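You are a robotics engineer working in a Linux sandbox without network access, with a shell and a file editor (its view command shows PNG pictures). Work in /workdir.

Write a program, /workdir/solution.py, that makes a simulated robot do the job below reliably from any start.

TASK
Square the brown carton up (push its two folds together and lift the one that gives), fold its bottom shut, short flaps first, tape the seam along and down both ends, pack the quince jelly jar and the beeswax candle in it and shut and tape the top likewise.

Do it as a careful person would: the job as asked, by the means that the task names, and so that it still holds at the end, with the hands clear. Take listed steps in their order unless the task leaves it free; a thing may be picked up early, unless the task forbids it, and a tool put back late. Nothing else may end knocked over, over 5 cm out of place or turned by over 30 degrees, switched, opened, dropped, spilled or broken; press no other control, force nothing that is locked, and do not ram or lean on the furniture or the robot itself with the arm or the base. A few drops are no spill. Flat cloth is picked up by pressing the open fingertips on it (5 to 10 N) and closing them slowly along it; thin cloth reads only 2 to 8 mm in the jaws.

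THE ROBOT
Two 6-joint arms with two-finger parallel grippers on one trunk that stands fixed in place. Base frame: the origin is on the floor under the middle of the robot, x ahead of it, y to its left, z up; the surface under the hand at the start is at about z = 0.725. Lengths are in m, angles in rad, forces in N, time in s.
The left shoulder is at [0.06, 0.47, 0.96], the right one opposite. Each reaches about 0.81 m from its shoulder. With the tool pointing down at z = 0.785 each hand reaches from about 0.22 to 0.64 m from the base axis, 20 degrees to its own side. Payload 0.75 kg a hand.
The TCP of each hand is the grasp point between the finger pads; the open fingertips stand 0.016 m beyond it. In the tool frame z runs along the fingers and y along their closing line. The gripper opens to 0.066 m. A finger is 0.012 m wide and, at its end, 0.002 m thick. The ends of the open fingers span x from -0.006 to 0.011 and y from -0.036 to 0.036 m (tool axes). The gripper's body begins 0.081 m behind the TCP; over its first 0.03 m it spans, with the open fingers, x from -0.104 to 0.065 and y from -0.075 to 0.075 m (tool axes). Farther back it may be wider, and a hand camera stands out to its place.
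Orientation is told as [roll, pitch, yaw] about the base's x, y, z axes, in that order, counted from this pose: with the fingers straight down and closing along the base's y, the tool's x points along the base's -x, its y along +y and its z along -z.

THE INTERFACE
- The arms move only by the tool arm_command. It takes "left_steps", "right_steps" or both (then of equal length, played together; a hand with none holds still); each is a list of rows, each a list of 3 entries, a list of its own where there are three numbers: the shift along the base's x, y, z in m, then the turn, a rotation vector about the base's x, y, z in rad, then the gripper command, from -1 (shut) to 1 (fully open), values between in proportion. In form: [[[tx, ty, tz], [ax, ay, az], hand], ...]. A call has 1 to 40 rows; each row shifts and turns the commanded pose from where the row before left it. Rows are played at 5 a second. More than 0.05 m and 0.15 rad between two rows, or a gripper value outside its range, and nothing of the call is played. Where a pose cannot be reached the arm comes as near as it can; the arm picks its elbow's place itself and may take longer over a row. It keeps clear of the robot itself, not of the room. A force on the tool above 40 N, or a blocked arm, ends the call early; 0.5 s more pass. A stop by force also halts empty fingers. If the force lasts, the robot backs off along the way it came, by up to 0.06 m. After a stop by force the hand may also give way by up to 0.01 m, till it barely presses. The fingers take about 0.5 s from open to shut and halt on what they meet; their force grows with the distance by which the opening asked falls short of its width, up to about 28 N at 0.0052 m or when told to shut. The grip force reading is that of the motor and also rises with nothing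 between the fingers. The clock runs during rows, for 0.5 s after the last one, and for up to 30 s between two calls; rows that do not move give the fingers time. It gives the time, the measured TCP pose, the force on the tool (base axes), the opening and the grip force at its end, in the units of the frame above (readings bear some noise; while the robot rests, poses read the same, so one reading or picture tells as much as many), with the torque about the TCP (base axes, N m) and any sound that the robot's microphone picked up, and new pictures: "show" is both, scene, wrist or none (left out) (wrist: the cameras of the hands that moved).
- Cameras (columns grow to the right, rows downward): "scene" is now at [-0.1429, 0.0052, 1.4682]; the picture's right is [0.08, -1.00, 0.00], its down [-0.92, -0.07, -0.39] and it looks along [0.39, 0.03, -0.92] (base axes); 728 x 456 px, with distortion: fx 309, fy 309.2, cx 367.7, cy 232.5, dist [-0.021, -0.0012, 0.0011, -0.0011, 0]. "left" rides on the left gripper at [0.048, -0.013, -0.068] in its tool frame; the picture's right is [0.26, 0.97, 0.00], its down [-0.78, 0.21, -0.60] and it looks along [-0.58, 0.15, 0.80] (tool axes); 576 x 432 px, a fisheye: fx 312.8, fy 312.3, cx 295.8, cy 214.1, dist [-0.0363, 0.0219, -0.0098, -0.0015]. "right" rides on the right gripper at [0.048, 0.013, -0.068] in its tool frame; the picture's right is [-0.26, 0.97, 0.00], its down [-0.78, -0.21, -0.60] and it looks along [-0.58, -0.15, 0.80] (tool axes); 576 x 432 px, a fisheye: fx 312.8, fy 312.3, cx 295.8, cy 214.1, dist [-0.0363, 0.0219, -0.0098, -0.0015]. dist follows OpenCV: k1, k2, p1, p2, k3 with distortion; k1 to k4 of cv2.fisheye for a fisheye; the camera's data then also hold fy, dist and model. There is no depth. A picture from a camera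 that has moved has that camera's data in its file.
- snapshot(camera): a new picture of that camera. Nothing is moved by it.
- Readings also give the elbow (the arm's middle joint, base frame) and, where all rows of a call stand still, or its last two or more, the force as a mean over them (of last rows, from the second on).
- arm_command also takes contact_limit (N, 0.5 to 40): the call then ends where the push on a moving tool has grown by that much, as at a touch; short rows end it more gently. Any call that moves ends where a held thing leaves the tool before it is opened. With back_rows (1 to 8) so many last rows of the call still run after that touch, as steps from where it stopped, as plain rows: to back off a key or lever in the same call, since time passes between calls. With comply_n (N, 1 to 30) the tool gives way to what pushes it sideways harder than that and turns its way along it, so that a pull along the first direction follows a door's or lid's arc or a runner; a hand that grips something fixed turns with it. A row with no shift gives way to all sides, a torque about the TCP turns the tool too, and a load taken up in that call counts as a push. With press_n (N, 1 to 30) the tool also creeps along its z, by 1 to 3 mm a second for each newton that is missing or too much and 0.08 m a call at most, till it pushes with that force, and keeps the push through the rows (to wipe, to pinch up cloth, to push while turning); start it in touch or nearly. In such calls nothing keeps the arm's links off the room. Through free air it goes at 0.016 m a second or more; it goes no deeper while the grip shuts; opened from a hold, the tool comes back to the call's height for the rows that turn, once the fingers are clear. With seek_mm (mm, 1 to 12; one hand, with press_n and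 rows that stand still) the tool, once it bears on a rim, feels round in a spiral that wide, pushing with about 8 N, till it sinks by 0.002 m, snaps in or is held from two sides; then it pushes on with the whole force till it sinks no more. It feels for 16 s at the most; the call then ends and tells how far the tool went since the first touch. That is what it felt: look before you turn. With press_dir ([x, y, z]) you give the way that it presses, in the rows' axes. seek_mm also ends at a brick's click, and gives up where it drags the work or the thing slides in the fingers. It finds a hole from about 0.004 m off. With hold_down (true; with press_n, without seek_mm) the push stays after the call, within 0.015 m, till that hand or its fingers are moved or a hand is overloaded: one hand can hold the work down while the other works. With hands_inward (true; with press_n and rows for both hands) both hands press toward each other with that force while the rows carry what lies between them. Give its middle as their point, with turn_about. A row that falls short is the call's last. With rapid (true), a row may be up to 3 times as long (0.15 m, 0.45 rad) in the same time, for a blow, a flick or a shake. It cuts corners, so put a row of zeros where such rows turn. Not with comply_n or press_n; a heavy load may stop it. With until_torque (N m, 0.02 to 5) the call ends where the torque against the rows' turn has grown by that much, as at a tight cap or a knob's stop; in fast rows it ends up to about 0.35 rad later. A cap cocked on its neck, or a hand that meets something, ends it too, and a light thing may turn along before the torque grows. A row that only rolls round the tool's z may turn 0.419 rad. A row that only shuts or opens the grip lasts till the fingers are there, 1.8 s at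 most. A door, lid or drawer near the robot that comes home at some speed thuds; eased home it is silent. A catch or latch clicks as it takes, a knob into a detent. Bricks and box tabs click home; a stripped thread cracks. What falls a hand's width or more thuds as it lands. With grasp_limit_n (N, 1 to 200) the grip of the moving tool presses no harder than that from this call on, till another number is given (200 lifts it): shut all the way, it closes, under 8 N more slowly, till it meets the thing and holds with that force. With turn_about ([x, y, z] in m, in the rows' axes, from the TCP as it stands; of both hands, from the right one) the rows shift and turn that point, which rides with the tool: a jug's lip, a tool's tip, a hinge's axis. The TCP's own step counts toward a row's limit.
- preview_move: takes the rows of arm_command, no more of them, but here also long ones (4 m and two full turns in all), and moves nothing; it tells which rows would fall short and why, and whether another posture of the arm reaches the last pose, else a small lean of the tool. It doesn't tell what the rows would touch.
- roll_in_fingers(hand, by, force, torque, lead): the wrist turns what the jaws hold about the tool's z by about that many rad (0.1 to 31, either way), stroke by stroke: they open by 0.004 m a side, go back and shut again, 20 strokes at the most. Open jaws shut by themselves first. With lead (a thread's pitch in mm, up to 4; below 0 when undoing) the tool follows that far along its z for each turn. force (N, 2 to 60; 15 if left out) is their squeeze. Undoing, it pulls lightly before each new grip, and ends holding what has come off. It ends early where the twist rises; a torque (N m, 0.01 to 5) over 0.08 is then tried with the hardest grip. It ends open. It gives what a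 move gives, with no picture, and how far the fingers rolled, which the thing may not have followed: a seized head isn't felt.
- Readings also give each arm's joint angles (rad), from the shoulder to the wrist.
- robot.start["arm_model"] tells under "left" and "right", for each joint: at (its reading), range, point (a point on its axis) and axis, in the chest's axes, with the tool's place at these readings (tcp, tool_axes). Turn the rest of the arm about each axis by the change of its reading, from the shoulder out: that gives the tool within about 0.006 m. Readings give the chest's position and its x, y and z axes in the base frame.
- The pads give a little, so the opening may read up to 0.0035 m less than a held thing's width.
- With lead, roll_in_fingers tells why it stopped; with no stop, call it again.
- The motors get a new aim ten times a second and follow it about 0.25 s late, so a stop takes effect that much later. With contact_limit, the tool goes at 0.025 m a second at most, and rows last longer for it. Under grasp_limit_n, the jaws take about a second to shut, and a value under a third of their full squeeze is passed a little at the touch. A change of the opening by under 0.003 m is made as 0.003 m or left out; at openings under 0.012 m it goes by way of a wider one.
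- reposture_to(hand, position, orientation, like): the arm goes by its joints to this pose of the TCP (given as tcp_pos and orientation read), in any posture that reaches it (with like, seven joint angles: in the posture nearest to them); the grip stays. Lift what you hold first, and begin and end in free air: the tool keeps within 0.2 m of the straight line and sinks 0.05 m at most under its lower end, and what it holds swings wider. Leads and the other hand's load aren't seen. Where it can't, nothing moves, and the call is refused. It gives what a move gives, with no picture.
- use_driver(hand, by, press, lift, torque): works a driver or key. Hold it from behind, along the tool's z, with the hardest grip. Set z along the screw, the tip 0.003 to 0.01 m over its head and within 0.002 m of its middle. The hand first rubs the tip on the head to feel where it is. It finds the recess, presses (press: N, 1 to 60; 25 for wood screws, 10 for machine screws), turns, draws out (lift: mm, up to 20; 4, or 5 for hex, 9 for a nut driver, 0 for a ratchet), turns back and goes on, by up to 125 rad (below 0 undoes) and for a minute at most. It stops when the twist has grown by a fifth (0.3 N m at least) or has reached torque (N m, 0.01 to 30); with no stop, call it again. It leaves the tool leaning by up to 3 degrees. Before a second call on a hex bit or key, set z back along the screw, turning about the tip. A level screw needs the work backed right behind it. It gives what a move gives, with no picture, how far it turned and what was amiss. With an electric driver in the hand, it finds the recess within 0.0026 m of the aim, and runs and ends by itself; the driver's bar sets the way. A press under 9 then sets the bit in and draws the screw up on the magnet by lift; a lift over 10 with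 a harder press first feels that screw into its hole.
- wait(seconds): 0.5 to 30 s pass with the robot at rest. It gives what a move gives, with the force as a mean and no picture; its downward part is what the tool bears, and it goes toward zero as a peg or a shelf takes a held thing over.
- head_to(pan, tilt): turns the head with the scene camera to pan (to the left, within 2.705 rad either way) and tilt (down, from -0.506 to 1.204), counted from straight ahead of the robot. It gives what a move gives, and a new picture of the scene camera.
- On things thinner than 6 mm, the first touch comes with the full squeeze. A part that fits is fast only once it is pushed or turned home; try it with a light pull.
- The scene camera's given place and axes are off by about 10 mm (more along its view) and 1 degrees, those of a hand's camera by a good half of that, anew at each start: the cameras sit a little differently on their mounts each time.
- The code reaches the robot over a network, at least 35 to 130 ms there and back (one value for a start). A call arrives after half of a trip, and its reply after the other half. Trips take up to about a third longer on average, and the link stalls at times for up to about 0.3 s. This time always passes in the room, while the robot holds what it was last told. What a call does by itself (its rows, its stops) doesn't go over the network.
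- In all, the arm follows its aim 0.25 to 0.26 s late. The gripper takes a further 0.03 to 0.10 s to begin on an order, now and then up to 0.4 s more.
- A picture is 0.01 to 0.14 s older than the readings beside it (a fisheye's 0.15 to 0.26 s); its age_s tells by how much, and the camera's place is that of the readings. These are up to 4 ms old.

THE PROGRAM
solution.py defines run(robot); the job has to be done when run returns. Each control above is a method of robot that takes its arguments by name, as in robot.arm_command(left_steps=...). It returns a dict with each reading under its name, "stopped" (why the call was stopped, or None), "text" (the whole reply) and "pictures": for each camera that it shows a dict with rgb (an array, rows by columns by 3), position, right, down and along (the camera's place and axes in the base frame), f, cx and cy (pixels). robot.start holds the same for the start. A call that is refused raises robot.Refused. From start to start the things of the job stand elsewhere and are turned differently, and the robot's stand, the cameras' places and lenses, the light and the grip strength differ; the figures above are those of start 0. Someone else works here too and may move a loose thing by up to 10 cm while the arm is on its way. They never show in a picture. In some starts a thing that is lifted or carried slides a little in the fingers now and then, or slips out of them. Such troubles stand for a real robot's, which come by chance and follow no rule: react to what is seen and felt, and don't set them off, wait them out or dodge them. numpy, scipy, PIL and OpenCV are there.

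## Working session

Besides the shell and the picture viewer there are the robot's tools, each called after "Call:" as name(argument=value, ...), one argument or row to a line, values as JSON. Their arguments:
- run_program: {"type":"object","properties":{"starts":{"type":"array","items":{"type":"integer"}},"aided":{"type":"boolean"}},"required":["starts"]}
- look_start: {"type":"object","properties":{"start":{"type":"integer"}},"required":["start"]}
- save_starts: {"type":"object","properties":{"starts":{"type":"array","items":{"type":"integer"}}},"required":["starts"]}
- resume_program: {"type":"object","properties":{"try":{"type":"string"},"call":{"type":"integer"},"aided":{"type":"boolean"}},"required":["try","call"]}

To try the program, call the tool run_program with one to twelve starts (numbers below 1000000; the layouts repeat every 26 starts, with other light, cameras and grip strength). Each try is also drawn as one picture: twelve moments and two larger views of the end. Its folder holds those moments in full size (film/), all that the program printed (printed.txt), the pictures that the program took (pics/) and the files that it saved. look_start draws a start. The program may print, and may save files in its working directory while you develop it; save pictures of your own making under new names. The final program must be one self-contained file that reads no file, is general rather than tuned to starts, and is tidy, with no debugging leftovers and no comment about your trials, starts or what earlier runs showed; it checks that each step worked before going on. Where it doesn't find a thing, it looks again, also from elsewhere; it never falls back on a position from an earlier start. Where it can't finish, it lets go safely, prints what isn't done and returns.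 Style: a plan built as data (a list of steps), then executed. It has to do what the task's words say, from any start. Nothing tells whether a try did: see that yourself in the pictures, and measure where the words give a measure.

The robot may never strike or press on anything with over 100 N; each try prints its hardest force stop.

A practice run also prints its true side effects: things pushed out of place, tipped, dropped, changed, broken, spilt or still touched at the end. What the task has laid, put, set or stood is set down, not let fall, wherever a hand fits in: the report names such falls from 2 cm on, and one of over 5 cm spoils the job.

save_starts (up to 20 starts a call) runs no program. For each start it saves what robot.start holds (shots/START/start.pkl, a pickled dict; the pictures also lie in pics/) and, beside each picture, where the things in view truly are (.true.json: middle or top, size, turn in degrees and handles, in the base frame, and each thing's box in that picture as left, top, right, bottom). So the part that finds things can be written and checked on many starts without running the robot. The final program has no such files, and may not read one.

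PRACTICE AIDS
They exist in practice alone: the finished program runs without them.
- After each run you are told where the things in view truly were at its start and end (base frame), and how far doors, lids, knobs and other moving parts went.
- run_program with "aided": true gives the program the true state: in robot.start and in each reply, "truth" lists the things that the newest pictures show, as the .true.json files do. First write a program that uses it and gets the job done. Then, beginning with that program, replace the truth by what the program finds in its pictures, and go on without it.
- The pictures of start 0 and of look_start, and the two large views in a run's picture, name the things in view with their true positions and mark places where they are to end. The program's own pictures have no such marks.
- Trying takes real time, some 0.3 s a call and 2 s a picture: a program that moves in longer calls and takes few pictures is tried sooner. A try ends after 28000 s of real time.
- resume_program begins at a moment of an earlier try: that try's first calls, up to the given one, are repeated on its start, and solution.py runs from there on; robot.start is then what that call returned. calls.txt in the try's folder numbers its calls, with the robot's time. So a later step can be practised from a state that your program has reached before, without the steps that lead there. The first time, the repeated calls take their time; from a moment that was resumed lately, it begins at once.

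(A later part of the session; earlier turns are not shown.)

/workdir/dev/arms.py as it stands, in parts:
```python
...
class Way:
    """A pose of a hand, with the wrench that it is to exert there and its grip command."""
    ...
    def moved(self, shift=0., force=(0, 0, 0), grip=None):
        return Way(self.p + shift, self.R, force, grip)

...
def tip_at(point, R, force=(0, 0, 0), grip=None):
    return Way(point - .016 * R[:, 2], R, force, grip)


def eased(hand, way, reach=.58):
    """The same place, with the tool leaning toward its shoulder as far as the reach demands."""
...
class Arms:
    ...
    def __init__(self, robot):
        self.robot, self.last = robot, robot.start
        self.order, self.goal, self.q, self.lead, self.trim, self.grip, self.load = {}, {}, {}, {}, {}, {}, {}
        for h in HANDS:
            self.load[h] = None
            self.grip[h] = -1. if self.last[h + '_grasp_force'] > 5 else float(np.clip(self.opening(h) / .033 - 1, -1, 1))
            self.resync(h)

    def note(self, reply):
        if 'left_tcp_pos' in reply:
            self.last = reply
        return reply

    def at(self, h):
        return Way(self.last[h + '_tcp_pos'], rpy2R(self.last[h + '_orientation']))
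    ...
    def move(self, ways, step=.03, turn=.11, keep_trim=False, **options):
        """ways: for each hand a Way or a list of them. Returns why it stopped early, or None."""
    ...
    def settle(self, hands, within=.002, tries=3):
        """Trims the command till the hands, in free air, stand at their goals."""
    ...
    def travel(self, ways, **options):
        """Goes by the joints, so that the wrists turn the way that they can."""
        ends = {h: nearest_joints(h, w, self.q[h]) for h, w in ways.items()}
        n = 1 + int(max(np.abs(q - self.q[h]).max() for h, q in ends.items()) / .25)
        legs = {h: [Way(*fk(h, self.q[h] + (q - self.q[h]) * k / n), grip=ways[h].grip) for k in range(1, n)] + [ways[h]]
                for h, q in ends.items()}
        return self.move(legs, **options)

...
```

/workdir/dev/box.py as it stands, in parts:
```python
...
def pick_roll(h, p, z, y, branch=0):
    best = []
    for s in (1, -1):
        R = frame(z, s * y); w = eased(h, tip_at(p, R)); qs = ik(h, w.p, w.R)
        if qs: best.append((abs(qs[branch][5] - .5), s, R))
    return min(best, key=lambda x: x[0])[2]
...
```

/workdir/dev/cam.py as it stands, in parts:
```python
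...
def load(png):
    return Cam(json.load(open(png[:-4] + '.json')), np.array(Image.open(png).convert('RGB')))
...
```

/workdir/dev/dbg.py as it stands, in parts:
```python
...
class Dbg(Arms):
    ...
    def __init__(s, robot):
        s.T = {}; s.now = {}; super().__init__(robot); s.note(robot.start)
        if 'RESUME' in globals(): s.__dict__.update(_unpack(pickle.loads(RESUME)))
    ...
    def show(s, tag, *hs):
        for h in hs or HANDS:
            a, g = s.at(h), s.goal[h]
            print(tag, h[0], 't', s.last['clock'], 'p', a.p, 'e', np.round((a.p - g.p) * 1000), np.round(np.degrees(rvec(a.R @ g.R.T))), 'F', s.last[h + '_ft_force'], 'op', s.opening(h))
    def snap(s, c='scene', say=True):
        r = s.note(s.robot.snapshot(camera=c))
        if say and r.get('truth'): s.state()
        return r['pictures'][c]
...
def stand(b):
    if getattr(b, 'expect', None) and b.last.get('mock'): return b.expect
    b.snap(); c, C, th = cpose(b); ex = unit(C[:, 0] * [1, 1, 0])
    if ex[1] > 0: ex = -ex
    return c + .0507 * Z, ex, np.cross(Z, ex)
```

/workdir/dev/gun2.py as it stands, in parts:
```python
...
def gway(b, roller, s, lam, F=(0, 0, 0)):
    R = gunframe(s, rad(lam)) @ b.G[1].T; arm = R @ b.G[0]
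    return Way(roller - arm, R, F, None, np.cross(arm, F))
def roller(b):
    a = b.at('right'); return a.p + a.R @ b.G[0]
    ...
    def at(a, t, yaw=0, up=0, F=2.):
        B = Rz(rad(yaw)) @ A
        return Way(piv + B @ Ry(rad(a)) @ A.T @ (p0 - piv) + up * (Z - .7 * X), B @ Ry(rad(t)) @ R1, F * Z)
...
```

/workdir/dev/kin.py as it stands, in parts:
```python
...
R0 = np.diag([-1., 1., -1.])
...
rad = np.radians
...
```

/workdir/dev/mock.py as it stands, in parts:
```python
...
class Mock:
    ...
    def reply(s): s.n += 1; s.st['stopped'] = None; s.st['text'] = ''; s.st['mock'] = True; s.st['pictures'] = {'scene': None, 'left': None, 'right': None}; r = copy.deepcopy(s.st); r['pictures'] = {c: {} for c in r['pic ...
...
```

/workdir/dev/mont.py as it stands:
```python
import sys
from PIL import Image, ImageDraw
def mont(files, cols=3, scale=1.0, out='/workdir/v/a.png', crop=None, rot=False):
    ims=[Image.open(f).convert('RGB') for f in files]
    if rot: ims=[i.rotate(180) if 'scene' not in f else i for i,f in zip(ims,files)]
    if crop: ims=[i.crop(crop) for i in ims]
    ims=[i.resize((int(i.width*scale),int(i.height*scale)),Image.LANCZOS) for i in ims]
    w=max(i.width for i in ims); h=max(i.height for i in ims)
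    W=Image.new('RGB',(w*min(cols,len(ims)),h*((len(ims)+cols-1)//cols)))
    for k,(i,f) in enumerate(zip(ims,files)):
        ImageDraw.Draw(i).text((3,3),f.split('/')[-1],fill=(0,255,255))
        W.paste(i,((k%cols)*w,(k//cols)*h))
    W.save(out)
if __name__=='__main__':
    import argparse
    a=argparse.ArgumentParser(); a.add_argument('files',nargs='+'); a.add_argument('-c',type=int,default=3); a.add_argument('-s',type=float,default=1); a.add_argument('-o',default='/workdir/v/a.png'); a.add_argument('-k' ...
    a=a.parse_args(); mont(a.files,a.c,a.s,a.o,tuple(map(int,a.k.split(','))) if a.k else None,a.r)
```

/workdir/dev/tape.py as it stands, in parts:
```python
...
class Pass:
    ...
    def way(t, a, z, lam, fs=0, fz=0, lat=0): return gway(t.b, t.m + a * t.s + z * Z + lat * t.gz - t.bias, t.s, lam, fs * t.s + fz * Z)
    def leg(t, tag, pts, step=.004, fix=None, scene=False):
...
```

```bash
cd /workdir/dev; python3 - <<'E'
s=open('arms.py').read()
s=s.replace("""        self.robot, self.last = robot, robot.start
""","""        self.robot, self.last, self.sounds = robot, robot.start, []
""").replace("""            self.last = reply
        return reply
""","""            self.last = reply
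        self.sounds += str(reply.get('heard') or '').replace(',', ' ').split()
        return reply
""")
open('arms.py','w').write(s)
s=open('dbg.py').read()
s=s.replace("s.T = {}; s.now = {};","s.T = {}; s.now = {}; s.sounds = [];")
open('dbg.py','w').write(s)
E
cat > e45.py <<'E'
def run(robot):
    b = Dbg(robot); b.gun = 0
    m, ex, ey = stand(b); s = -ex; side = np.cross(s, Z); P = Pass(b, m, s); rips = lambda: b.sounds.count('rip')
    rd = lambda: roller(b) + P.bias - m
    a = b.at('left')
    P.leg('near', [(-.14, -.06, -10)], fix='all')
    P.leg('touch', [(-.1155, -.06, -10, 7, 0)], fix='lat')
    P.bias += s * (-.1155 - rd() @ s) * .7
    z = -.06
    while rips() < 3 and z < 0:
        z += .007; P.leg('up', [(-.1155, z, -10, 7, 1)], .0035)
    P.bias += s * (-.1155 - rd() @ s) + Z * (-.013 - rd()[2]); print('bias', P.bias)
    P.leg('ease', [(-.1155, -.012, -10, 1, 0), (-.1155, .022, -10, 0, 0), (-.094, .022, -10)], .006); b.settle(['right'])
    P.leg('down', [(-.094, .014, -10, 0, -2), (-.094, .014, -10, 0, -10)], .003, fix='lat', scene=True)
    for x in (-.08, -.06, -.04, -.02): P.leg('top', [(x, .014, -5, 0, -10)], fix='lat')
    b.move({'left': [a.moved(), a.moved(.02 * Z)]}, step=.006)
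    b.move({'left': a.moved(.05 * Z + .06 * s + .14 * side)}); b.snap()
    R = pick_roll('left', m - .05 * s + .04 * side, -side * np.sin(rad(45)) - Z * np.cos(rad(45)), side)
    push = lambda z, F=0, o=0: eased('left', tip_at(m - .04 * s + (.04 + o) * side + z * Z, R, -F * Z, -1))
    b.travel({'left': Way([.34, .2, 1.0], R, grip=-1)})
    P.leg('top', [(.03, .014, 15, 0, -10)], fix='lat', scene=True)
    P.leg('top', [(.06, .014, 35, 0, -9)], fix='lat', scene=True); print(rips())
    b.move({'left': push(.05, 0, .05)}); b.move({'left': [push(.015), push(.004), push(0, 16)]}, step=.006); b.show('held', 'left'); b.snap('left', False)
    P.leg('top', [(.06, .014, 52, 0, -8)], fix='lat'); x = .06
    while rips() < 15 and x < .125:
        x += .007; P.leg('top', [(x, .014, 52, 0, -8)], .0035)
    P.bias += s * (.087 - rd() @ s) + Z * (.014 - rd()[2]); print('bias', P.bias); b.snap('left', False)
    P.leg('out', [(.09, .016, 52), (.128, .016, 52), (.128, -.008, 52)], .005); b.settle(['right'])
    P.leg('in', [(.1155, -.008, 52, -7, 0)], .003, fix='lat'); b.snap('left', False)
    for z in np.arange(-.016, -.06, -.008): P.leg('down', [(.1155, z, 52, -7, -1)], .004, fix='lat')
    print(rips())
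    P.leg('cut', [(.1155, -.056, 40, -3, 0)])
    P.leg('away', [(.16, -.05, 35)], .006); P.leg('away', [(.17, .02, 25)], .01)
    b.move({'right': [P.way(.15, .03, 10, lat=.12), gway(b, np.array([.4, -.35, .85]), -X, 0)]}, step=.02)
    b.move({'left': [b.goal['left'].moved(), eased('left', b.goal['left'].moved(.03 * Z)), eased('left', b.goal['left'].moved(.07 * Z + .05 * side))]})
    b.travel({'left': Way([.36, .2, 1.05], R0)}); b.snap()
E
./mk.sh box.py gun2.py tape.py ord.py e45.py
```

```text
(no output)
```

Call:
resume_program(
  try="runs/055_start1",
  call=171,
  aided=true,
)

```text
start 1: the program crashed; ended at 336 s after 71 calls; force stops 0; side effects: gift carton back bottom is still touched; gift tape gun is still touched; picture: runs/058_start1/film.png
truly, at the start (base frame, m): brown carton middle [0.388, 0.061, 0.727], turned -83.0 degrees; quince jelly jar middle [0.427, 0.333, 0.763], turned -81.0 degrees; brown carton inside top [0.344, 0.055, 0.793], turned -83.0 degrees; beeswax candle middle [0.338, 0.319, 0.76], turned 9.0 degrees; brown carton back bottom flap middle [0.322, -0.079, 0.735], turned to 0.0 degrees (shut 90.0, open 0.0); brown carton back wall middle [0.405, -0.068, 0.735], turned to 178.0 degrees (shut 90.0, open 0.0); brown carton front bottom flap middle [0.305, 0.05, 0.727], turned to 0.0 degrees (shut 90.0, open 0.0); brown carton left bottom flap middle [0.304, 0.085, 0.733], turned to 0.0 degrees (shut 90.0, open 0.0); brown carton back top flap middle [0.488, -0.057, 0.735], turned to 0.0 degrees (shut 90.0, open 0.0); brown carton left wall middle [0.384, 0.096, 0.733], turned to 2.0 degrees (shut 90.0, open 0.0); brown carton front top flap middle [0.471, 0.072, 0.727], turned to 0.0 degrees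 (shut 90.0, open 0.0); brown carton left top flap middle [0.463, 0.106, 0.733], turned to 0.0 degrees (shut 90.0, open 0.0); gift tray middle [0.383, 0.326, 0.732], turned -81.0 degrees; green tape gun middle [0.35, -0.374, 0.754], turned 2.0 degrees; carton leaflet middle [0.774, -0.034, 0.858], turned -77.0 degrees
truly, at the end (base frame, m): brown carton middle [0.369, -0.109, 0.841], turned -34.0 degrees; quince jelly jar middle [0.427, 0.333, 0.763], turned -81.0 degrees; brown carton inside top [0.407, -0.053, 0.886], turned -34.0 degrees; beeswax candle middle [0.338, 0.319, 0.76], turned 9.0 degrees; brown carton back bottom flap middle [0.431, -0.029, 0.892], turned to 90.7 degrees (shut 90.0, open 0.0); brown carton back wall middle [0.449, -0.002, 0.841], turned to 92.8 degrees (shut 90.0, open 0.0); green tape gun middle [0.253, 0.104, 1.021], turned -57.0 degrees; brown carton front bottom flap middle [0.388, -0.081, 0.892], turned to 90.7 degrees (shut 90.0, open 0.0); brown carton left bottom flap middle [0.351, -0.017, 0.881], turned to 101.7 degrees (shut 90.0, open 0.0); brown carton back top flap middle [0.449, -0.002, 0.758], turned to 0.1 degrees (shut 90.0, open 0.0); brown carton left wall middle [0.325, 0.002, 0.841], turned to 87.2 degrees (shut 90.0, open 0.0); brown carton front top flap middle [0.37, -0.107, 0.758], turned to 2.5 degrees (shut 90.0, open 0.0); brown carton left top flap middle [0.325, 0.002, 0.762], turned to -0.1 degrees (shut 90.0, open 0.0); carton leaflet middle [0.774, -0.034, 0.858], turned -77.0 degrees; gift tray middle [0.383, 0.326, 0.732], turned -81.0 degrees
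truly, parts that move: brown carton back bottom flap turns from 90 (shut) to 0 (open) degrees: 0 at the start, 0 to 90.7 on the way, 90.7 at the end; brown carton back wall turns from 90 (shut) to 0 (open) degrees: 178 at the start, 92.7 to 178 on the way, 92.8 at the end; brown carton front bottom flap turns from 90 (shut) to 0 (open) degrees: 0 at the start, 0 to 91 on the way, 90.7 at the end; brown carton left bottom flap turns from 90 (shut) to 0 (open) degrees: 0 at the start, 0 to 109.5 on the way, 101.7 at the end; brown carton back top flap turns from 90 (shut) to 0 (open) degrees: 0 at the start, 0 to 0.1 on the way, 0.1 at the end; brown carton left wall turns from 90 (shut) to 0 (open) degrees: 2 at the start, 2 to 87.3 on the way, 87.2 at the end; brown carton front top flap turns from 90 (shut) to 0 (open) degrees: 0 at the start, 0 to 2.5 on the way, 2.5 at the end; brown carton left top flap turns from 90 (shut) to 0 (open) degrees: 0 at the start, -0.1 to 0 on the way, -0.1 at the end
T -0.31 op 0.0216 
   TRUE wall 87 b[109 102 91 90] t[-0 0 2 ?] ton [0.37, -0.108, 0.841] y-34.0 t90
   )) heard: snap
top read   25   6   11 | true   34  21   14 lam 13 tilt 10 | Fs -0.6 Fz 1.8 T 0.01 op 0.0216 
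top read   59   6    8 | true   60  21   18 lam 34 tilt 14 | Fs -2.2 Fz -0.8 T 0.12 op 0.0216 
4
held l t 320.0 p [ 0.473 -0.035  0.906] e [ 4. -3.  4.] [ 1.  3. -1.] F [-0.8, 2.6, 21.6] op 0.0
top read   63   5    6 | true   68  15   18 lam 50 tilt 17 | Fs -2.3 Fz -1.2 T 0.08 op 0.0216 
top read   69   5    6 | true   73   6   18 lam 51 tilt 17 | Fs -3.3 Fz -1.2 T 0.17 op 0.0216 
top read   76   5    6 | true   81   7   19 lam 51 tilt 17 | Fs -2.7 Fz -2.0 T 0.18 op 0.0216 
top read   83   4    6 | true   87   3   19 lam 51 tilt 16 | Fs -3.3 Fz -1.0 T 0.20 op 0.0216 
top read   97   5    2 | true  102   3   14 lam 50 tilt 16 | Fs -1.5 Fz -2.2 T -0.03 op 0.0216 
top read  108   5   -6 | true  112   4    6 lam 48 tilt 16 | Fs -2.2 Fz -4.4 T -0.29 op 0.0216 
top read  114   5   -8 | true  119   5    4 lam 48 tilt 17 | Fs -3.6 Fz -3.7 T -0.30 op 0.0216 
top read  122   5   -7 | true  127   3    6 lam 48 tilt 16 | Fs -3.0 Fz -5.4 T -0.31 op 0.0216 
top read  129   5   -7 | true  132   4    6 lam 48 tilt 16 | Fs -4.0 Fz -4.7 T -0.32 op 0.0216 
top read  136   5   -6 | true  140   3    6 lam 48 tilt 16 | Fs -3.0 Fz -4.1 T -0.28 op 0.0216 
top read  143   4   -7 | true  148   2    5 lam 48 tilt 16 | Fs -4.0 Fz -5.2 T -0.27 op 0.0216 
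bias [ 0.022 -0.091  0.015]
Traceback (most recent call last):
  File "solution.py", line 488, in run
    try: _run(L)
         ~~~~^^^
  File "solution.py", line 464, in run
    P.leg('out', [(.09, .016, 52), (.128, .016, 52), (.128, -.008, 52)], .005); b.settle(['right'])
    ~~~~~^^^^^^^^^^^^^^^^^^^^^^^^^^^^^^^^^^^^^^^^^^^^^^^^^^^^^^^^^^^^^^^^^^^^^
  File "solution.py", line 429, in leg
    b = t.b; why = b.move({'right': [t.way(*p) for p in pts]}, step=step, turn=.06)
                   ~~~~~~^^^^^^^^^^^^^^^^^^^^^^^^^^^^^^^^^^^^^^^^^^^^^^^^^^^^^^^^^^
  File "solution.py", line 168, in move
    q = nearest_joints(h, way, q)
  File "solution.py", line 94, in nearest_joints
    raise Trouble(f'the {hand} hand cannot reach {np.round(way.p, 3)}')
<run_path>.Trouble: the right hand cannot reach [0.179 0.192 1.041]
```

```bash
cd /workdir; head -28 runs/058_start1/printed.txt; python3 dev/mont.py runs/058_start1/pics/*scene.png -c 3 -s 1.5 -k 230,30,560,300
```

```text
   TRUE wall 87 b[103 102 91 89] t[-0 0 2 ?] ton [0.37, -0.108, 0.841] y-34.0 t90
near read -140   5  -66 | true -137  10  -66 lam -13 tilt 0 | Fs -2.1 Fz -4.1 T -0.05 op 0.0216 
touch read -102   1  -64 | true -122  -4  -72 lam -8 tilt -1 | Fs -7.9 Fz -4.8 T 0.94 op 0.022 
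up read -111   1  -57 | true -121   3  -65 lam -7 tilt -1 | Fs -8.3 Fz -4.3 T 1.01 op 0.022 
up read -110   1  -50 | true -122   2  -58 lam -6 tilt -1 | Fs -5.9 Fz -6.6 T 1.02 op 0.022 
   )) heard: rip
up read -110  -0  -44 | true -121   1  -52 lam -6 tilt -1 | Fs -5.7 Fz -5.9 T 1.01 op 0.022 
up read -110  -0  -36 | true -121   1  -44 lam -6 tilt -1 | Fs -5.2 Fz -7.3 T 1.03 op 0.022 
   )) heard: rip
up read -110  -1  -29 | true -121   1  -37 lam -6 tilt -1 | Fs -7.1 Fz -6.0 T 0.99 op 0.022 
up read -110  -1  -22 | true -120   1  -30 lam -7 tilt -1 | Fs -5.6 Fz -5.9 T 0.97 op 0.022 
up read -109  -1  -15 | true -121   3  -23 lam -7 tilt -0 | Fs -5.5 Fz -5.9 T 0.96 op 0.022 
   )) heard: rip
up read -109  -2   -8 | true -123   1  -16 lam -6 tilt -1 | Fs -5.4 Fz -6.0 T 0.96 op 0.022 
bias [ 0.011 -0.007 -0.006]
ease read  -95  -1   18 | true  -99   6   15 lam -7 tilt -0 | Fs -2.3 Fz -3.1 T -0.09 op 0.022 
   )) heard: rip
down read  -95   5   12 | true  -94  11   10 lam -8 tilt -0 | Fs -1.6 Fz 1.6 T -0.30 op 0.0216 
top read  -86   7    8 | true  -71  16   11 lam -7 tilt 3 | Fs -2.7 Fz 3.3 T -0.34 op 0.0216 
top read  -66   9    8 | true  -53  10   11 lam -6 tilt 4 | Fs 1.1 Fz -3.1 T -0.11 op 0.0216 
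top read  -48   8    7 | true  -32  11   12 lam -7 tilt 4 | Fs -1.8 Fz 2.2 T -0.27 op 0.0216 
top read  -28   7    7 | true  -13  12   11 lam -7 tilt 6 | Fs -2.2 Fz 2.5 T -0.31 op 0.0216 
   TRUE wall 87 b[109 102 91 90] t[-0 0 2 ?] ton [0.37, -0.108, 0.841] y-34.0 t90
   )) heard: snap
top read   25   6   11 | true   34  21   14 lam 13 tilt 10 | Fs -0.6 Fz 1.8 T 0.01 op 0.0216 
top read   59   6    8 | true   60  21   18 lam 34 tilt 14 | Fs -2.2 Fz -0.8 T 0.12 op 0.0216 
4
held l t 320.0 p [ 0.473 -0.035  0.906] e [ 4. -3.  4.] [ 1.  3. -1.] F [-0.8, 2.6, 21.6] op 0.0
```

View /workdir/v/a.png

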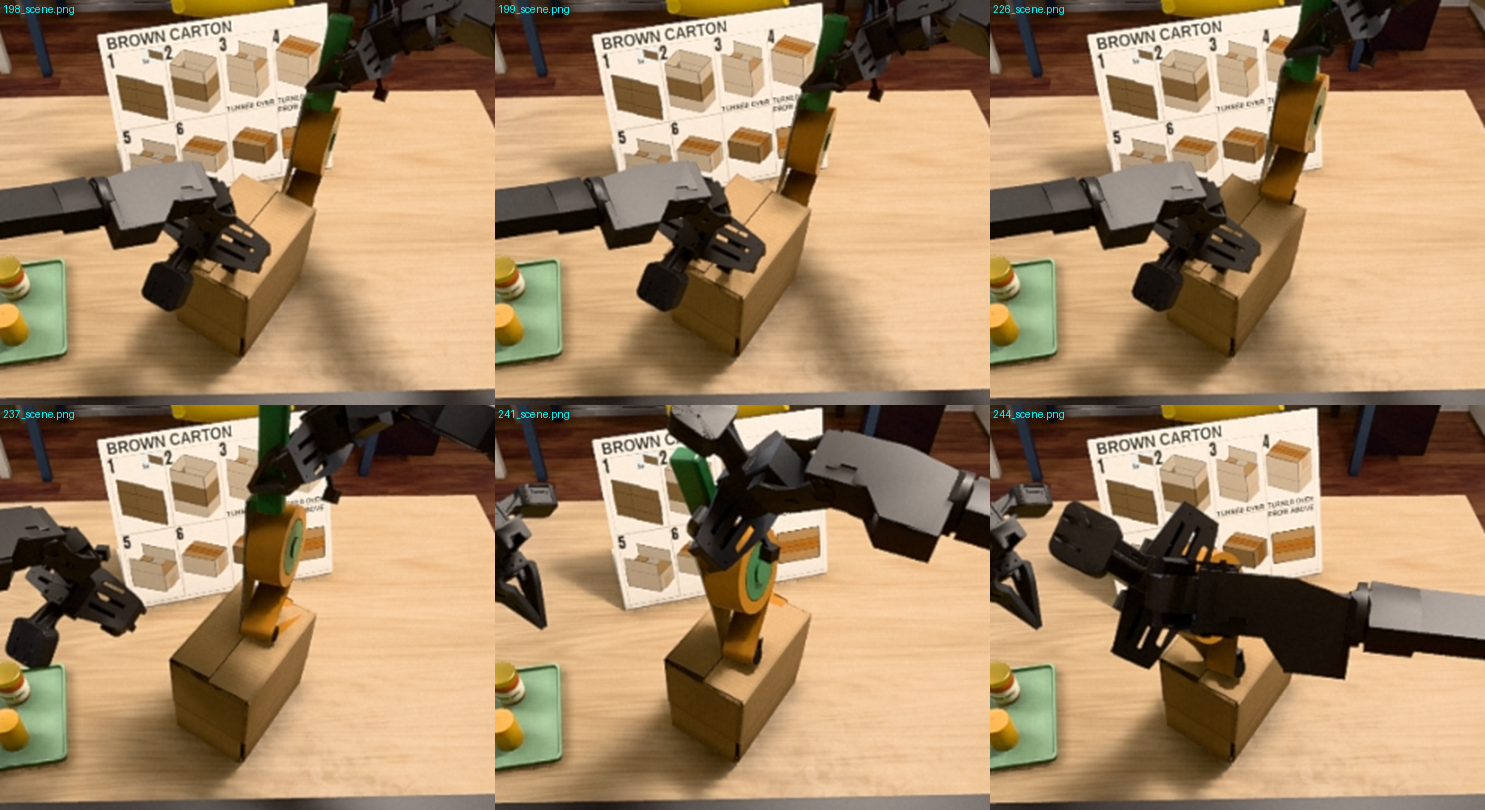

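```bash
cd /workdir/dev; sed -n '/^def run/,/^import pickle as _pk/p' ../runs/024_start1/solution.py | head -40; echo ------; cat e13.py e15.py e17.py e18.py; echo -----; awk '/^def pinchpose/,/^import pickle as _pk/' ../runs/029_start1/solution.py; cat ../runs/029_start1/printed.txt | cut -c1-170 | tail -22
```

```text
def run(robot):
    b = Bot(robot); b.snap()
    A = Rz(rad(b.T['brown carton']['yaw'] + 90)); ex = -A[:, 1]; ey = A[:, 0]
    R = b.pose('right'); th0 = rad(b.T['left wall']['now'])
    arc = lambda t: .13 * (np.cos(t) * ex + np.sin(t) * Z)
    b.go(right=(R[0] - .012 * Z, R[1])); b.wait(30); b.snap()
    b.path(right=[(R[0] + arc(rad(th)) - arc(th0) + .005 * Z, R[1]) for th in (125, 110, 95, 80)], v=.01); b.snap()
    b.shift('right', .04 * ex + .02 * Z); b.snap(); b.wait(20); b.snap()


import pickle as _pk
def run(robot):
    L = _Log(robot)
    try: _run(L)
    finally:
        if not getattr(robot, 'mock', False) is True: _pk.dump(L.log, open('log.pkl', 'wb'))
------
def run(robot):
    b = Bot(robot)
    b.note(robot.head_to(pan=0.0, tilt=0.95))
    def fr():
        c = np.array(b.T['brown carton']['centre']); A = Rz(rad(b.T['brown carton']['yaw'] + 90)); c[2] = TABLE
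        return c, -A[:, 1], A[:, 0]
    c, ex, ey = fr()
    tl, tr = rad(33), rad(38)
    RL = frame(np.sin(tl) * ex - np.cos(tl) * Z, -ex); RR = frame(-np.sin(tr) * ex - np.cos(tr) * Z, -ex)
    def L(x, z): return c + x * ex + z * Z - RL @ [0, 0, 0.016], RL, -1
    def R(x, z): return c + x * ex + z * Z - RR @ [0, 0, 0.016], RR, -1
    b.free(n=1, left=L(-.11, .15), right=R(.25, .15))
    b.snap(); c, ex, ey = fr()
    b.free(left=L(-.11, .02), right=R(.245, .02))
    for h in HANDS:
        b.shift(h, -0.04 * Z, v=0.004, contact_limit=4, tag='touch')
        b.wait(); b.show('rest', h)
    b.snap(); b.snap('left', False); b.snap('right', False)
def run(robot):
    b = Bot(robot); b.snap()
    A = Rz(rad(b.T['brown carton']['yaw'] + 90)); ex = -A[:, 1]; ey = A[:, 0]
    L0, R0_ = b.pose('left'), b.pose('right')
    hl, hr = 4, 7
    b.free(left=(L0[0] + hl * 1e-3 * Z, L0[1]), right=(R0_[0] + hr * 1e-3 * Z, R0_[1]), v=.01)
    L = b.aim['left'][0] + 0.010 * ex, L0[1]; R = b.aim['right'][0] - 0.015 * ex, R0_[1]
    b.go(left=L, right=R, v=.005, quiet=True)
    b.go(left=lean(b, 'left', L, 5 * ex), right=lean(b, 'right', R, -5 * ex), v=.005)
    L = b.pose('left'); R = b.pose('right')
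    tl = L[0] + L[1] @ [0, 0, .016]; tr = R[0] + R[1] @ [0, 0, .016]
    for th, F in ((7, 18), (14, 16), (25, 8), (45, 6), (70, 5), (90, 5), (105, 5), (115, 5)):
        t = rad(th); sh = 0.08 * np.clip((th - 25) / 45, 0, 1) * ex
        RL = rot(ey * -rad(32) * np.clip((th - 45) / 60, 0, 1)) @ L[1]
        d = unit(.2 * ex + .13 * (np.cos(t) * ex + np.sin(t) * Z))
        pl = tl + sh + 0.06 * np.clip((th - 70) / 40, 0, 1) * Z * 0 - RL @ [0, 0, .016]
        if th > 70: RL = rot(ey * -rad(15)) @ L[1]; pl = tl + sh - RL @ [0, 0, .016]
        pr = R[0] + sh + .13 * (np.cos(t) - 1) * ex + .13 * (np.sin(t) - .035) * Z
        b.go(left=lean(b, 'left', (pl, RL), F * ex), right=lean(b, 'right', (pr, R[1]), -F * d), v=.008, tag=f'th{th}'); b.snap()
    for i in range(5):
        b.shift('right', 0.02 * ex, v=.008, quiet=True); b.snap()
    b.wait(10); b.snap()
def run(robot):
    b = Bot(robot); b.snap()
    A = Rz(rad(b.T['brown carton']['yaw'] + 90)); ex = -A[:, 1]; ey = A[:, 0]
    R = b.pose('right'); b.sync('left')
    th0 = rad(b.T['left wall']['now']); 
    b.go(right=lean(b, 'right', (R[0] - 0.015 * Z, R[1]), -2 * ex - 12 * Z), v=.008); b.snap()
    b.shift('left', -0.03 * ex, v=.01); b.snap()
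    b.shift('left', -0.03 * ex + .15 * Z, v=.02); b.snap()
    R = b.pose('right'); th0 = rad(b.T['left wall']['now'])
    arc = lambda t: .13 * (np.cos(t) * ex + np.sin(t) * Z)
    for th in (120, 135, 150, 135, 120, 105, 90, 75):
        up = th <= 135 and b.T['left wall']['now'] > th
        b.go(right=lean(b, 'right', (R[0] + arc(rad(th)) - arc(th0), R[1]), -1 * ex - (3 if up else 8) * Z), v=.008); b.snap()
    b.shift('right', .04 * ex + .02 * Z); b.snap()
def run(robot):
    b = Bot(robot); b.snap()
    A = Rz(rad(b.T['brown carton']['yaw'] + 90)); ex = -A[:, 1]; ey = A[:, 0]
    R = b.pose('right'); th0 = rad(b.T['left wall']['now'])
    arc = lambda t: .13 * (np.cos(t) * ex + np.sin(t) * Z)
    b.go(right=(R[0] - .012 * Z, R[1])); b.wait(30); b.snap()
    b.path(right=[(R[0] + arc(rad(th)) - arc(th0) + .005 * Z, R[1]) for th in (125, 110, 95, 80)], v=.01); b.snap()
    b.shift('right', .04 * ex + .02 * Z); b.snap(); b.wait(20); b.snap()
-----
def pinchpose(h, c, C, th, turn, back=0., depth=.088, low=.01, t=rad(42)):
    """hand on a short flap at the -C[:,1] end of the tube; turn: about ex, carrying the far end down"""
    ex, ey, ez = C.T; g = -1 if h == 'left' else 1
    z = ey * np.sin(t) - ez * np.cos(t); R = frame(z, -ex)
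    p = (g * .1018 - low / np.tan(th)) * ex - depth * ey - low * ez - back * z
    A = rot(-ex * turn)
    return c + A @ p, A @ R
def standup(b, goal, gyaw, flip=1):
    b.snap(); c, C, th = cpose(b)
    if flip < 0: C = np.column_stack([-C[:, 0] if C[1, 0] > 0 else C[:, 0], -C[:, 1], Z])
    print(c, C[:, 0])
    b.go(**{h: (*pinchpose(h, c + .05 * Z, C, th, 0, .07), 1) for h in HANDS}, quiet=True)
    b.free(**{h: pinchpose(h, c, C, th, 0, .05) for h in HANDS})
    b.free(**{h: pinchpose(h, c, C, th, 0) for h in HANDS}, v=.015)
    b.go(**{h: (*b.aim[h], -1) for h in HANDS}, quiet=True); b.wait(1); [b.show('pinch', h) for h in HANDS]; b.snap()
    yaw = np.arctan2(C[1, 0], C[0, 0]); hi = .725 + .155
    b.go(**{h: pinchpose(h, c + .04 * Z, C, th, 0) for h in HANDS}, v=.012, tag='lift'); b.snap()
    def at(h, k):
        m = np.r_[c[:2] + (goal[:2] - c[:2]) * k, c[2] + .04 + (hi - c[2] - .04) * min(1, 2 * k)]
        return pinchpose(h, m, Rz((gyaw - yaw) * k) @ C, th + (np.pi / 2 - th) * k, k * np.pi / 2)
    b.path(**{h: [at(h, k) for k in np.linspace(.1, 1, 10)] for h in HANDS}, v=.012, w=.06, tag='turn'); b.snap(); print(*cpose(b))
    C1 = Rz(gyaw - yaw) @ C
    b.go(**{h: pinchpose(h, goal - .003 * Z, C1, np.pi / 2, np.pi / 2) for h in HANDS}, v=.008, tag='down'); b.snap(); print(*cpose(b))
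    b.go(**{h: (*b.aim[h], 0.3) for h in HANDS}, quiet=True); b.wait(.5); b.snap()
    b.go(**{h: pinchpose(h, goal + .03 * Z, C1, np.pi / 2, np.pi / 2, .06) for h in HANDS}, quiet=True); b.snap()
def run(robot):
    b = Bot(robot); b.snap(); c, C, th = cpose(b); ex, ey, ez = C.T
    S = {'left': -1, 'right': 1}
    b.go(**{h: (b.aim[h][0] + .08 * Z, b.aim[h][1]) for h in HANDS}, quiet=True)
    b.go(**{h: (c + S[h] * .09 * ex - .145 * ey + .16 * Z, R0) for h in HANDS}, quiet=True)
    b.free(**{h: (c + S[h] * .09 * ex - .145 * ey + .065 * Z, R0) for h in HANDS})
    b.free(n=1, **{h: (np.array([.43 - .127, c[1] - S[h] * .088, c[2] + .065]), R0) for h in HANDS}, v=.01)
    b.go(**{h: (b.aim[h][0] + [-.03, 0, .02], b.aim[h][1]) for h in HANDS}, quiet=True)
    standup(b, np.array([.39, -.02, .725 + .117]), rad(-90))


import pickle as _pk
lift l t 114.8 p [0.299 0.038 0.811] e [ -2.  -3. -11.] [ 0.6  0.2 -1.3] F [1.4, -4.4, -2.3] op 0.0024 
lift r t 114.8 p [ 0.338 -0.147  0.816] e [-6. 10. -7.] [-0.4  0.2  2. ] F [-1.1, 5.4, -2.4] op 0.0028 
   TRUE wall 89 b[-4 -0 1 1] t[-0 ? ? 0] ton [0.433, -0.03, 0.757] y-75.0 t1
   !!! left hand out of reach, approached as far as the arm can: row 28 (row 28: joint 5 at its end (1 is at the shoulder); short by 0.006 m and 0.052 rad)
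turn l t 121.1 p [0.374 0.066 0.957] e [ -6. -16. -11.] [ -1.6 -11.3   4.6] F [-1.9, 1.4, -1.8] op 0.0024 reach
turn r t 121.1 p [ 0.378 -0.12   0.963] e [-2.  1. -5.] [-0.6 -6.8 -0.3] F [-4.5, -4.1, -1.2] op 0.0024 reach
   TRUE wall 88 b[-1 2 1 1] t[-0 0 1 0] ton [0.328, -0.028, 0.854] y-87.0 t82
[ 0.394 -0.027  0.863] [[ 0.05   0.13   0.99 ]
 [-0.999  0.016  0.048]
 [-0.01  -0.991  0.131]] 1.5428710587629875
   !!! left hand out of reach, approached as far as the arm can: row 2 (row 2: joint 5 at its end (1 is at the shoulder); short by 0.006 m and 0.052 rad)
down l t 122.3 p [0.373 0.069 0.951] e [ -7. -12.  24.] [-1.7 -9.5  4.1] F [-3.2, 1.8, -3.3] op 0.0024 reach
down r t 122.3 p [ 0.38  -0.118  0.949] e [-1.  4. 22.] [ 0.4 -4.3 -0.5] F [-5.1, -3.2, -0.8] op 0.0024 reach
   TRUE wall 88 b[-3 3 1 1] t[-0 ? 1 0] ton [0.324, -0.022, 0.846] y-87.0 t84
[ 0.39  -0.021  0.852] [[ 0.06   0.091  0.994]
 [-0.997  0.055  0.055]
 [-0.05  -0.994  0.094]] 1.53588974175501
   !!! left hand out of reach, approached as far as the arm can: row 1 (row 1: the arm is stretched; short by 0.0 m and 0.087 rad)
   TRUE wall 88 b[-1 1 1 1] t[-0 0 1 0] ton [0.331, -0.02, 0.841] y-86.0 t90
   !!! left hand out of reach, approached as far as the arm can: row 1 (row 1: joint 5 at its end (1 is at the shoulder); short by 0.014 m and 0.035 rad)
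   !!! right hand out of reach, approached as far as the arm can: row 1 (row 1: joint 5 at its end (1 is at the shoulder); short by 0.019 m and 0.017 rad)
   TRUE wall 88 b[-1 1 1 1] t[-0 0 1 0] ton [0.331, -0.02, 0.841] y-86.0 t90
```

```bash
cd /workdir/dev; for r in 040 043 044; do echo "--- $r"; awk '/^def run/,/^import pickle as _pk/' ../runs/${r}_start1/solution.py | head -24; done; python3 - <<'E'
import json,numpy as np
for i in range(26):
    T={}
    for c in ('scene','left','right'):
        for t in json.load(open(f'../shots/{i}/pics/000_{c}.true.json'))['things']: T[t['name']]=t
    c=T['brown carton']; g=T['green tape gun']; a=np.radians(c['yaw']); ex=np.array([np.cos(a),np.sin(a)]); p=np.array(c['centre'][:2])
    print(i,'carton',c['centre'],c['yaw'],'L',(p-.1*ex).round(3),'R',(p+.23*ex).round(3),'gun',g['centre'][:2],g['yaw'],'tray',T['gift tray']['centre'][:2],T['gift tray']['yaw'],'leaf',T.get('carton leaflet',{}).get('centre'),T.get('carton leaflet',{}).get('yaw'))
E
```

```text
--- 040
def run(robot):
    b = Dbg(robot)
    m, ex, ey = stand(b); print(m, ex)
    carry_yaw(b, m, np.arctan2(ex[1], ex[0]), [.41, -.06], rad(-35))
    b.set_grip({h: 1 for h in HANDS}, 3, grasp_limit_n=200)
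    b.move({h: [eased(h, b.goal[h].moved(z * Z)) for z in (.03, .06, .09, .12)] for h in HANDS}, step=.015)
    m, ex, ey = stand(b); print(m, ex)
    b.world(box=(m - .085 * Z, np.column_stack([ex, ey, Z]), np.array([.1035, .068, .085])))
    foldlong(b, m, -ey)
    m, ex, ey = stand(b); s = -ex; print(m, s)
    b.move({h: Way([.32, -SIDE[h] * .2 - .03, 1.03], b.goal[h].R) for h in HANDS})
    b.travel({'right': Way([.3, -.33, 1.0], R0, grip=.6)})
    b.travel({'left': holdway(m, s, .07, .09, grip=.3)})
    b.place({'left': holdway(m, s, .07, .055)}, .003)
    b.move({'left': [holdway(m, s, .07, .04, 4), holdway(m, s, .07, .03, 12)]}, step=.006); b.show('hold', 'left'); b.snap()
    b.move({'left': [holdway(m, s, .07, .02, 14, grip=0), holdway(m, s, .07, .01, 16, grip=-.2), holdway(m, s, .07, .0, 16, grip=-.3)]}, step=.006); b.show('hold', 'left'); b.snap()
    for z in (-.008, -.016, -.024):
        b.move({'left': holdway(m, s, .07, z, 16)}, step=.006); b.show('hold', 'left'); b.snap()
    getgun(b, 34); b.snap()
    if not b.last.get('mock'): return
    b.move({'right': gway(b, m - .15 * s + .02 * Z + .1 * np.cross(Z, s), s, -10)}, step=.02)
    b.place({'right': gway(b, m - .14 * s - .05 * Z, s, -10)}, step=.015)
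    tape_leg(b, m, s, [(-.11, .01, -5, 3, -3), (-.1, .014, 0, 1, -6), (-.07, .014, 0, 0, -8)], .004, tag='top')

--- 043
def run(robot):
    b = Dbg(robot)
    m, ex, ey = stand(b); print(m, ex)
    b.world(box=(m - .085 * Z, np.column_stack([ex, ey, Z]), np.array([.1035, .068, .085])))
    foldlong(b, m, -ey)
    m, ex, ey = stand(b); s = -ex; print(m, s)
    b.move({h: Way([.32, -SIDE[h] * .2 - .03, 1.03], b.goal[h].R) for h in HANDS})
    b.travel({'right': Way([.3, -.33, 1.0], R0, grip=.6)})
    b.travel({'left': holdway(m, s, .07, .09, grip=.3)})
    b.place({'left': holdway(m, s, .07, .055)}, .003)
    b.move({'left': [holdway(m, s, .07, .04, 4), holdway(m, s, .07, .03, 12)]}, step=.006); b.show('hold', 'left'); b.snap()
    b.move({'left': [holdway(m, s, .07, .02, 14, grip=0), holdway(m, s, .07, .01, 16, grip=-.2), holdway(m, s, .07, .0, 16, grip=-.3)]}, step=.006); b.show('hold', 'left'); b.snap()
    for z in (-.008, -.016, -.024):
        b.move({'left': holdway(m, s, .07, z, 16)}, step=.006); b.show('hold', 'left'); b.snap()
    getgun(b, 34); b.snap()
    if not b.last.get('mock'): return
    b.move({'right': gway(b, m - .15 * s + .02 * Z + .1 * np.cross(Z, s), s, -10)}, step=.02)
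    b.place({'right': gway(b, m - .14 * s - .05 * Z, s, -10)}, step=.015)
    tape_leg(b, m, s, [(-.11, .01, -5, 3, -3), (-.1, .014, 0, 1, -6), (-.07, .014, 0, 0, -8)], .004, tag='top')


import pickle as _pk
def run(robot):
    L = _Log(robot)
--- 044
def run(robot):
    b = Dbg(robot)
    m, ex, ey = stand(b); s = -ex; print(m, s)
    b.move({h: Way([.32, -SIDE[h] * .2 - .03, 1.03], b.goal[h].R) for h in HANDS})
    b.travel({'right': Way([.3, -.33, 1.0], R0, grip=.6)})
    holdboth(b, m, s)
    getgun(b, 34); b.snap()


import pickle as _pk
def run(robot):
    L = _Log(robot)
    try: _run(L)
    finally:
        if not getattr(robot, 'mock', False) is True: _pk.dump(L.log, open('log.pkl', 'wb'))
0 carton [0.354, 0.005, 0.727] -75.0 L [0.328 0.102] R [ 0.414 -0.217] gun [0.383, -0.346] 7.0 tray [0.382, 0.321] -84.0 leaf None None
1 carton [0.388, 0.061, 0.727] -83.0 L [0.376 0.16 ] R [ 0.416 -0.167] gun [0.35, -0.374] 2.0 tray [0.383, 0.326] -81.0 leaf [0.774, -0.034, 0.858] -77.0Traceback (most recent call last):
  File "<stdin>", line 6, in <module>
KeyError: 'green tape gun'
```

```bash
cd /workdir/dev; python3 - <<'E'
import json,numpy as np
for i in range(26):
    T={}
    for c in ('scene','left','right'):
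        for t in json.load(open(f'../shots/{i}/pics/000_{c}.true.json'))['things']: T[t['name']]=t
    c=T['brown carton']; g=T.get('green tape gun',{'centre':[0,0],'yaw':0}); a=np.radians(c['yaw']); ex=np.array([np.cos(a),np.sin(a)]); p=np.array(c['centre'][:2])
    print(i,c['centre'],c['yaw'],'L',(p-.1*ex).round(2),'R',(p+.23*ex).round(2),'gun',g['centre'][:2],g['yaw'],'tray',T['gift tray']['centre'][:2],T['gift tray']['yaw'],'leaf',T.get('carton leaflet',{}).get('centre',[0,0])[:2],T.get('carton leaflet',{}).get('yaw'))
print(T.get('carton leaflet'))
E
cat ../runs/022_start1/printed.txt ../runs/023_start1/printed.txt 2>/dev/null | cut -c1-150 | head -60
```

```text
0 [0.354, 0.005, 0.727] -75.0 L [0.33 0.1 ] R [ 0.41 -0.22] gun [0.383, -0.346] 7.0 tray [0.382, 0.321] -84.0 leaf [0, 0] None
1 [0.388, 0.061, 0.727] -83.0 L [0.38 0.16] R [ 0.42 -0.17] gun [0.35, -0.374] 2.0 tray [0.383, 0.326] -81.0 leaf [0.774, -0.034] -77.0
2 [0.407, 0.024, 0.727] -120.0 L [0.46 0.11] R [ 0.29 -0.18] gun [0, 0] 0 tray [0.383, 0.31] -79.0 leaf [0, 0] None
3 [0.403, 0.061, 0.727] -72.0 L [0.37 0.16] R [ 0.47 -0.16] gun [0, 0] 0 tray [0.384, 0.308] -104.0 leaf [0.751, 0.085] -86.0
4 [0.389, 0.033, 0.727] -124.0 L [0.44 0.12] R [ 0.26 -0.16] gun [0.381, -0.32] 25.0 tray [0.389, 0.306] -93.0 leaf [0.741, -0.002] -86.0
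5 [0.341, 0.059, 0.727] -75.0 L [0.32 0.16] R [ 0.4  -0.16] gun [0.357, -0.372] -1.0 tray [0.4, 0.29] -76.0 leaf [0, 0] None
6 [0.403, 0.039, 0.727] -118.0 L [0.45 0.13] R [ 0.3  -0.16] gun [0.375, -0.339] 4.0 tray [0.398, 0.311] -76.0 leaf [0.758, 0.024] -91.0
7 [0.4, 0.05, 0.727] -94.0 L [0.41 0.15] R [ 0.38 -0.18] gun [0.345, -0.382] 6.0 tray [0.384, 0.306] -106.0 leaf [0, 0] None
8 [0.386, 0.057, 0.727] -76.0 L [0.36 0.15] R [ 0.44 -0.17] gun [0, 0] 0 tray [0.398, 0.296] -73.0 leaf [0, 0] None
9 [0.401, 0.061, 0.727] -56.0 L [0.35 0.14] R [ 0.53 -0.13] gun [0.384, -0.358] -14.0 tray [0.389, 0.296] -82.0 leaf [0, 0] None
10 [0.342, 0.02, 0.727] -69.0 L [0.31 0.11] R [ 0.42 -0.19] gun [0.352, -0.358] -17.0 tray [0.394, 0.284] -85.0 leaf [0, 0] None
11 [0.399, 0.006, 0.727] -116.0 L [0.44 0.1 ] R [ 0.3 -0.2] gun [0.373, -0.318] 0.0 tray [0.383, 0.285] -90.0 leaf [0, 0] None
12 [0.407, 0.033, 0.727] -97.0 L [0.42 0.13] R [ 0.38 -0.2 ] gun [0.342, -0.318] 1.0 tray [0.392, 0.323] -101.0 leaf [0, 0] None
13 [0.392, 0.045, 0.727] -80.0 L [0.37 0.14] R [ 0.43 -0.18] gun [0.381, -0.356] -5.0 tray [0.4, 0.296] -99.0 leaf [0.696, 0.099] -90.0
14 [0.412, 0.036, 0.727] -112.0 L [0.45 0.13] R [ 0.33 -0.18] gun [0.372, -0.358] -8.0 tray [0.394, 0.296] -81.0 leaf [0, 0] None
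15 [0.408, 0.034, 0.727] -114.0 L [0.45 0.13] R [ 0.31 -0.18] gun [0, 0] 0 tray [0.399, 0.32] -83.0 leaf [0, 0] None
16 [0.351, 0.006, 0.727] -62.0 L [0.3  0.09] R [ 0.46 -0.2 ] gun [0.366, -0.384] 0.0 tray [0.388, 0.303] -84.0 leaf [0.736, 0.095] -94.0
17 [0.369, 0.066, 0.727] -119.0 L [0.42 0.15] R [ 0.26 -0.14] gun [0.352, -0.296] -18.0 tray [0.382, 0.323] -103.0 leaf [0, 0] None
18 [0.412, 0.038, 0.727] -83.0 L [0.4  0.14] R [ 0.44 -0.19] gun [0, 0] 0 tray [0.4, 0.302] -57.0 leaf [0, 0] None
19 [0.378, 0.035, 0.727] -110.0 L [0.41 0.13] R [ 0.3  -0.18] gun [0.388, -0.301] 28.0 tray [0.378, 0.3] -77.0 leaf [0, 0] None
20 [0.363, 0.046, 0.727] -112.0 L [0.4  0.14] R [ 0.28 -0.17] gun [0.367, -0.364] -1.0 tray [0.381, 0.298] -107.0 leaf [0.729, -0.076] -102.0
21 [0.367, 0.03, 0.727] -122.0 L [0.42 0.11] R [ 0.25 -0.17] gun [0.353, -0.284] -17.0 tray [0.377, 0.285] -94.0 leaf [0.745, -0.01] -101.0
22 [0.356, 0.07, 0.727] -69.0 L [0.32 0.16] R [ 0.44 -0.14] gun [0.378, -0.259] -9.0 tray [0.384, 0.315] -89.0 leaf [0.713, 0.028] -95.0
23 [0.409, 0.008, 0.727] -76.0 L [0.38 0.11] R [ 0.46 -0.22] gun [0.349, -0.36] 2.0 tray [0.379, 0.309] -86.0 leaf [0.746, 0.001] -93.0
24 [0.412, 0.059, 0.727] -85.0 L [0.4  0.16] R [ 0.43 -0.17] gun [0.354, -0.287] -13.0 tray [0.395, 0.307] -80.0 leaf [0, 0] None
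25 [0.411, -0.003, 0.727] -123.0 L [0.47 0.08] R [ 0.29 -0.2 ] gun [0.358, -0.374] 17.0 tray [0.396, 0.296] -85.0 leaf [0.716, 0.019] -94.0
{'name': 'carton leaflet', 'centre': [0.716, 0.019, 0.858], 'size': [0.42, 0.193, 0.265], 'yaw': -94.0, 'tilt': 0, 'foot_top_z': [0.725, 0.99], 'box': [221, 240, 539, 464]}
   TRUE wall 94 b[0 0 0 0] t[0 0 ? 0] ton [0.402, -0.058, 0.727] y-83.0 t0
   TRUE wall 84 b[0 0 0 0] t[0 0 ? 0] ton [0.402, -0.058, 0.727] y-83.0 t0
   TRUE wall 73 b[0 0 0 0] t[0 ? ? 0] ton [0.402, -0.058, 0.727] y-83.0 t0
   TRUE wall 68 b[0 0 0 0] t[0 ? ? 0] ton [0.401, -0.058, 0.727] y-83.0 t0
   TRUE wall 68 b[0 0 0 0] t[0 ? ? 0] ton [0.401, -0.058, 0.727] y-83.0 t0
   TRUE wall 68 b[0 0 0 0] t[0 ? ? 0] ton [0.401, -0.058, 0.727] y-83.0 t0
   TRUE wall 68 b[0 0 0 0] t[0 ? ? 0] ton [0.401, -0.058, 0.727] y-83.0 t0
   TRUE wall 104 b[0 0 0 0] t[0 0 ? 0] ton [0.406, -0.021, 0.734] y-83.0 t4
 r t 31.0 p [ 0.416 -0.099  0.863] e [11.  9. 29.] [ 2.9 -1.7 -1.5] F [-1.7, -10.2, 23.3] op 0.0 
   TRUE wall 109 b[0 0 0 0] t[0 0 ? 0] ton [0.41, -0.022, 0.735] y-85.0 t5
 l t 32.3 p [0.367 0.121 0.733] e [-15. -10.  -9.] [ 0.6  0.6 -2.3] F [2.1, 0.1, -4.1] op 0.0 
   TRUE wall 122 b[0 0 0 0] t[0 0 ? 0] ton [0.396, -0.04, 0.733] y-82.0 t4
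 l t 34.6 p [0.366 0.148 0.885] e [-12. -12.  -7.] [ 0.2  0.5 -2.1] F [1.2, -0.4, -1.0] op 0.0 
   TRUE wall 121 b[-0 0 0 0] t[-0 0 ? 0] ton [0.393, -0.043, 0.727] y-81.0 t0
 r t 36.1 p [ 0.387 -0.071  0.848] e [-9. 15.  2.] [ 0.5 -0.5  1.6] F [-1.7, -1.6, 3.1] op 0.0 
   TRUE wall 122 b[-0 0 0 0] t[-0 0 ? 0] ton [0.379, -0.031, 0.727] y-80.0 t0
 r t 37.8 p [ 0.382 -0.045  0.829] e [-8. 17. 12.] [ 1.3 -0.9  1.2] F [-3.5, -5.6, 12.9] op 0.0 
   TRUE wall 135 b[-0 0 0 0] t[-0 0 ? 0] ton [0.379, -0.029, 0.727] y-80.0 t0
 r t 39.5 p [ 0.392 -0.022  0.829] e [ 4. 20. 38.] [ 3.9 -1.4 -0.2] F [-5.8, -11.5, 30.3] op 0.0 
   TRUE wall 135 b[-0 0 0 0] t[-0 0 ? 0] ton [0.389, -0.005, 0.727] y-80.0 t0
 r t 41.2 p [ 0.381 -0.035  0.829] e [-9. 27. 13.] [ 2.4 -0.8  1.1] F [3.8, 5.0, 10.1] op 0.0 
   TRUE wall 135 b[-0 0 0 0] t[-0 0 ? 0] ton [0.378, -0.019, 0.727] y-79.0 t0
 r t 43.0 p [ 0.38  -0.066  0.837] e [-15.  20.  -8.] [-0.1  0.6  1.8] F [2.6, 2.5, 0.1] op 0.0 
   TRUE wall 131 b[-0 0 0 0] t[-0 0 ? 0] ton [0.38, -0.042, 0.727] y-78.0 t0
 r t 44.6 p [ 0.386 -0.096  0.855] e [-14.  21.  -4.] [0.5 0.5 1.7] F [2.2, 2.7, 1.4] op 0.0 
   TRUE wall 115 b[-0 0 0 0] t[-0 0 ? 0] ton [0.38, -0.042, 0.727] y-78.0 t0
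 r t 46.4 p [ 0.392 -0.127  0.865] e [-12.  23.   1.] [0.9 0.2 1.7] F [1.8, 2.7, 4.6] op 0.0 
   TRUE wall 100 b[-0 0 0 0] t[-0 0 ? 0] ton [0.38, -0.042, 0.727] y-78.0 t0
 r t 48.1 p [ 0.399 -0.162  0.865] e [-9. 22.  6.] [ 1.3 -0.4  1.5] F [1.2, 0.5, 8.7] op 0.0 
   TRUE wall 85 b[-0 0 0 0] t[-0 0 ? 0] ton [0.38, -0.042, 0.727] y-78.0 t0
 r t 49.2 p [ 0.4   -0.204  0.874] e [-13.  19.  -6.] [0.2 0.9 1.5] F [3.2, 0.8, -2.7] op 0.0 
   TRUE wall 79 b[-0 0 0 0] t[-0 ? ? 0] ton [0.379, -0.043, 0.727] y-79.0 t0
```

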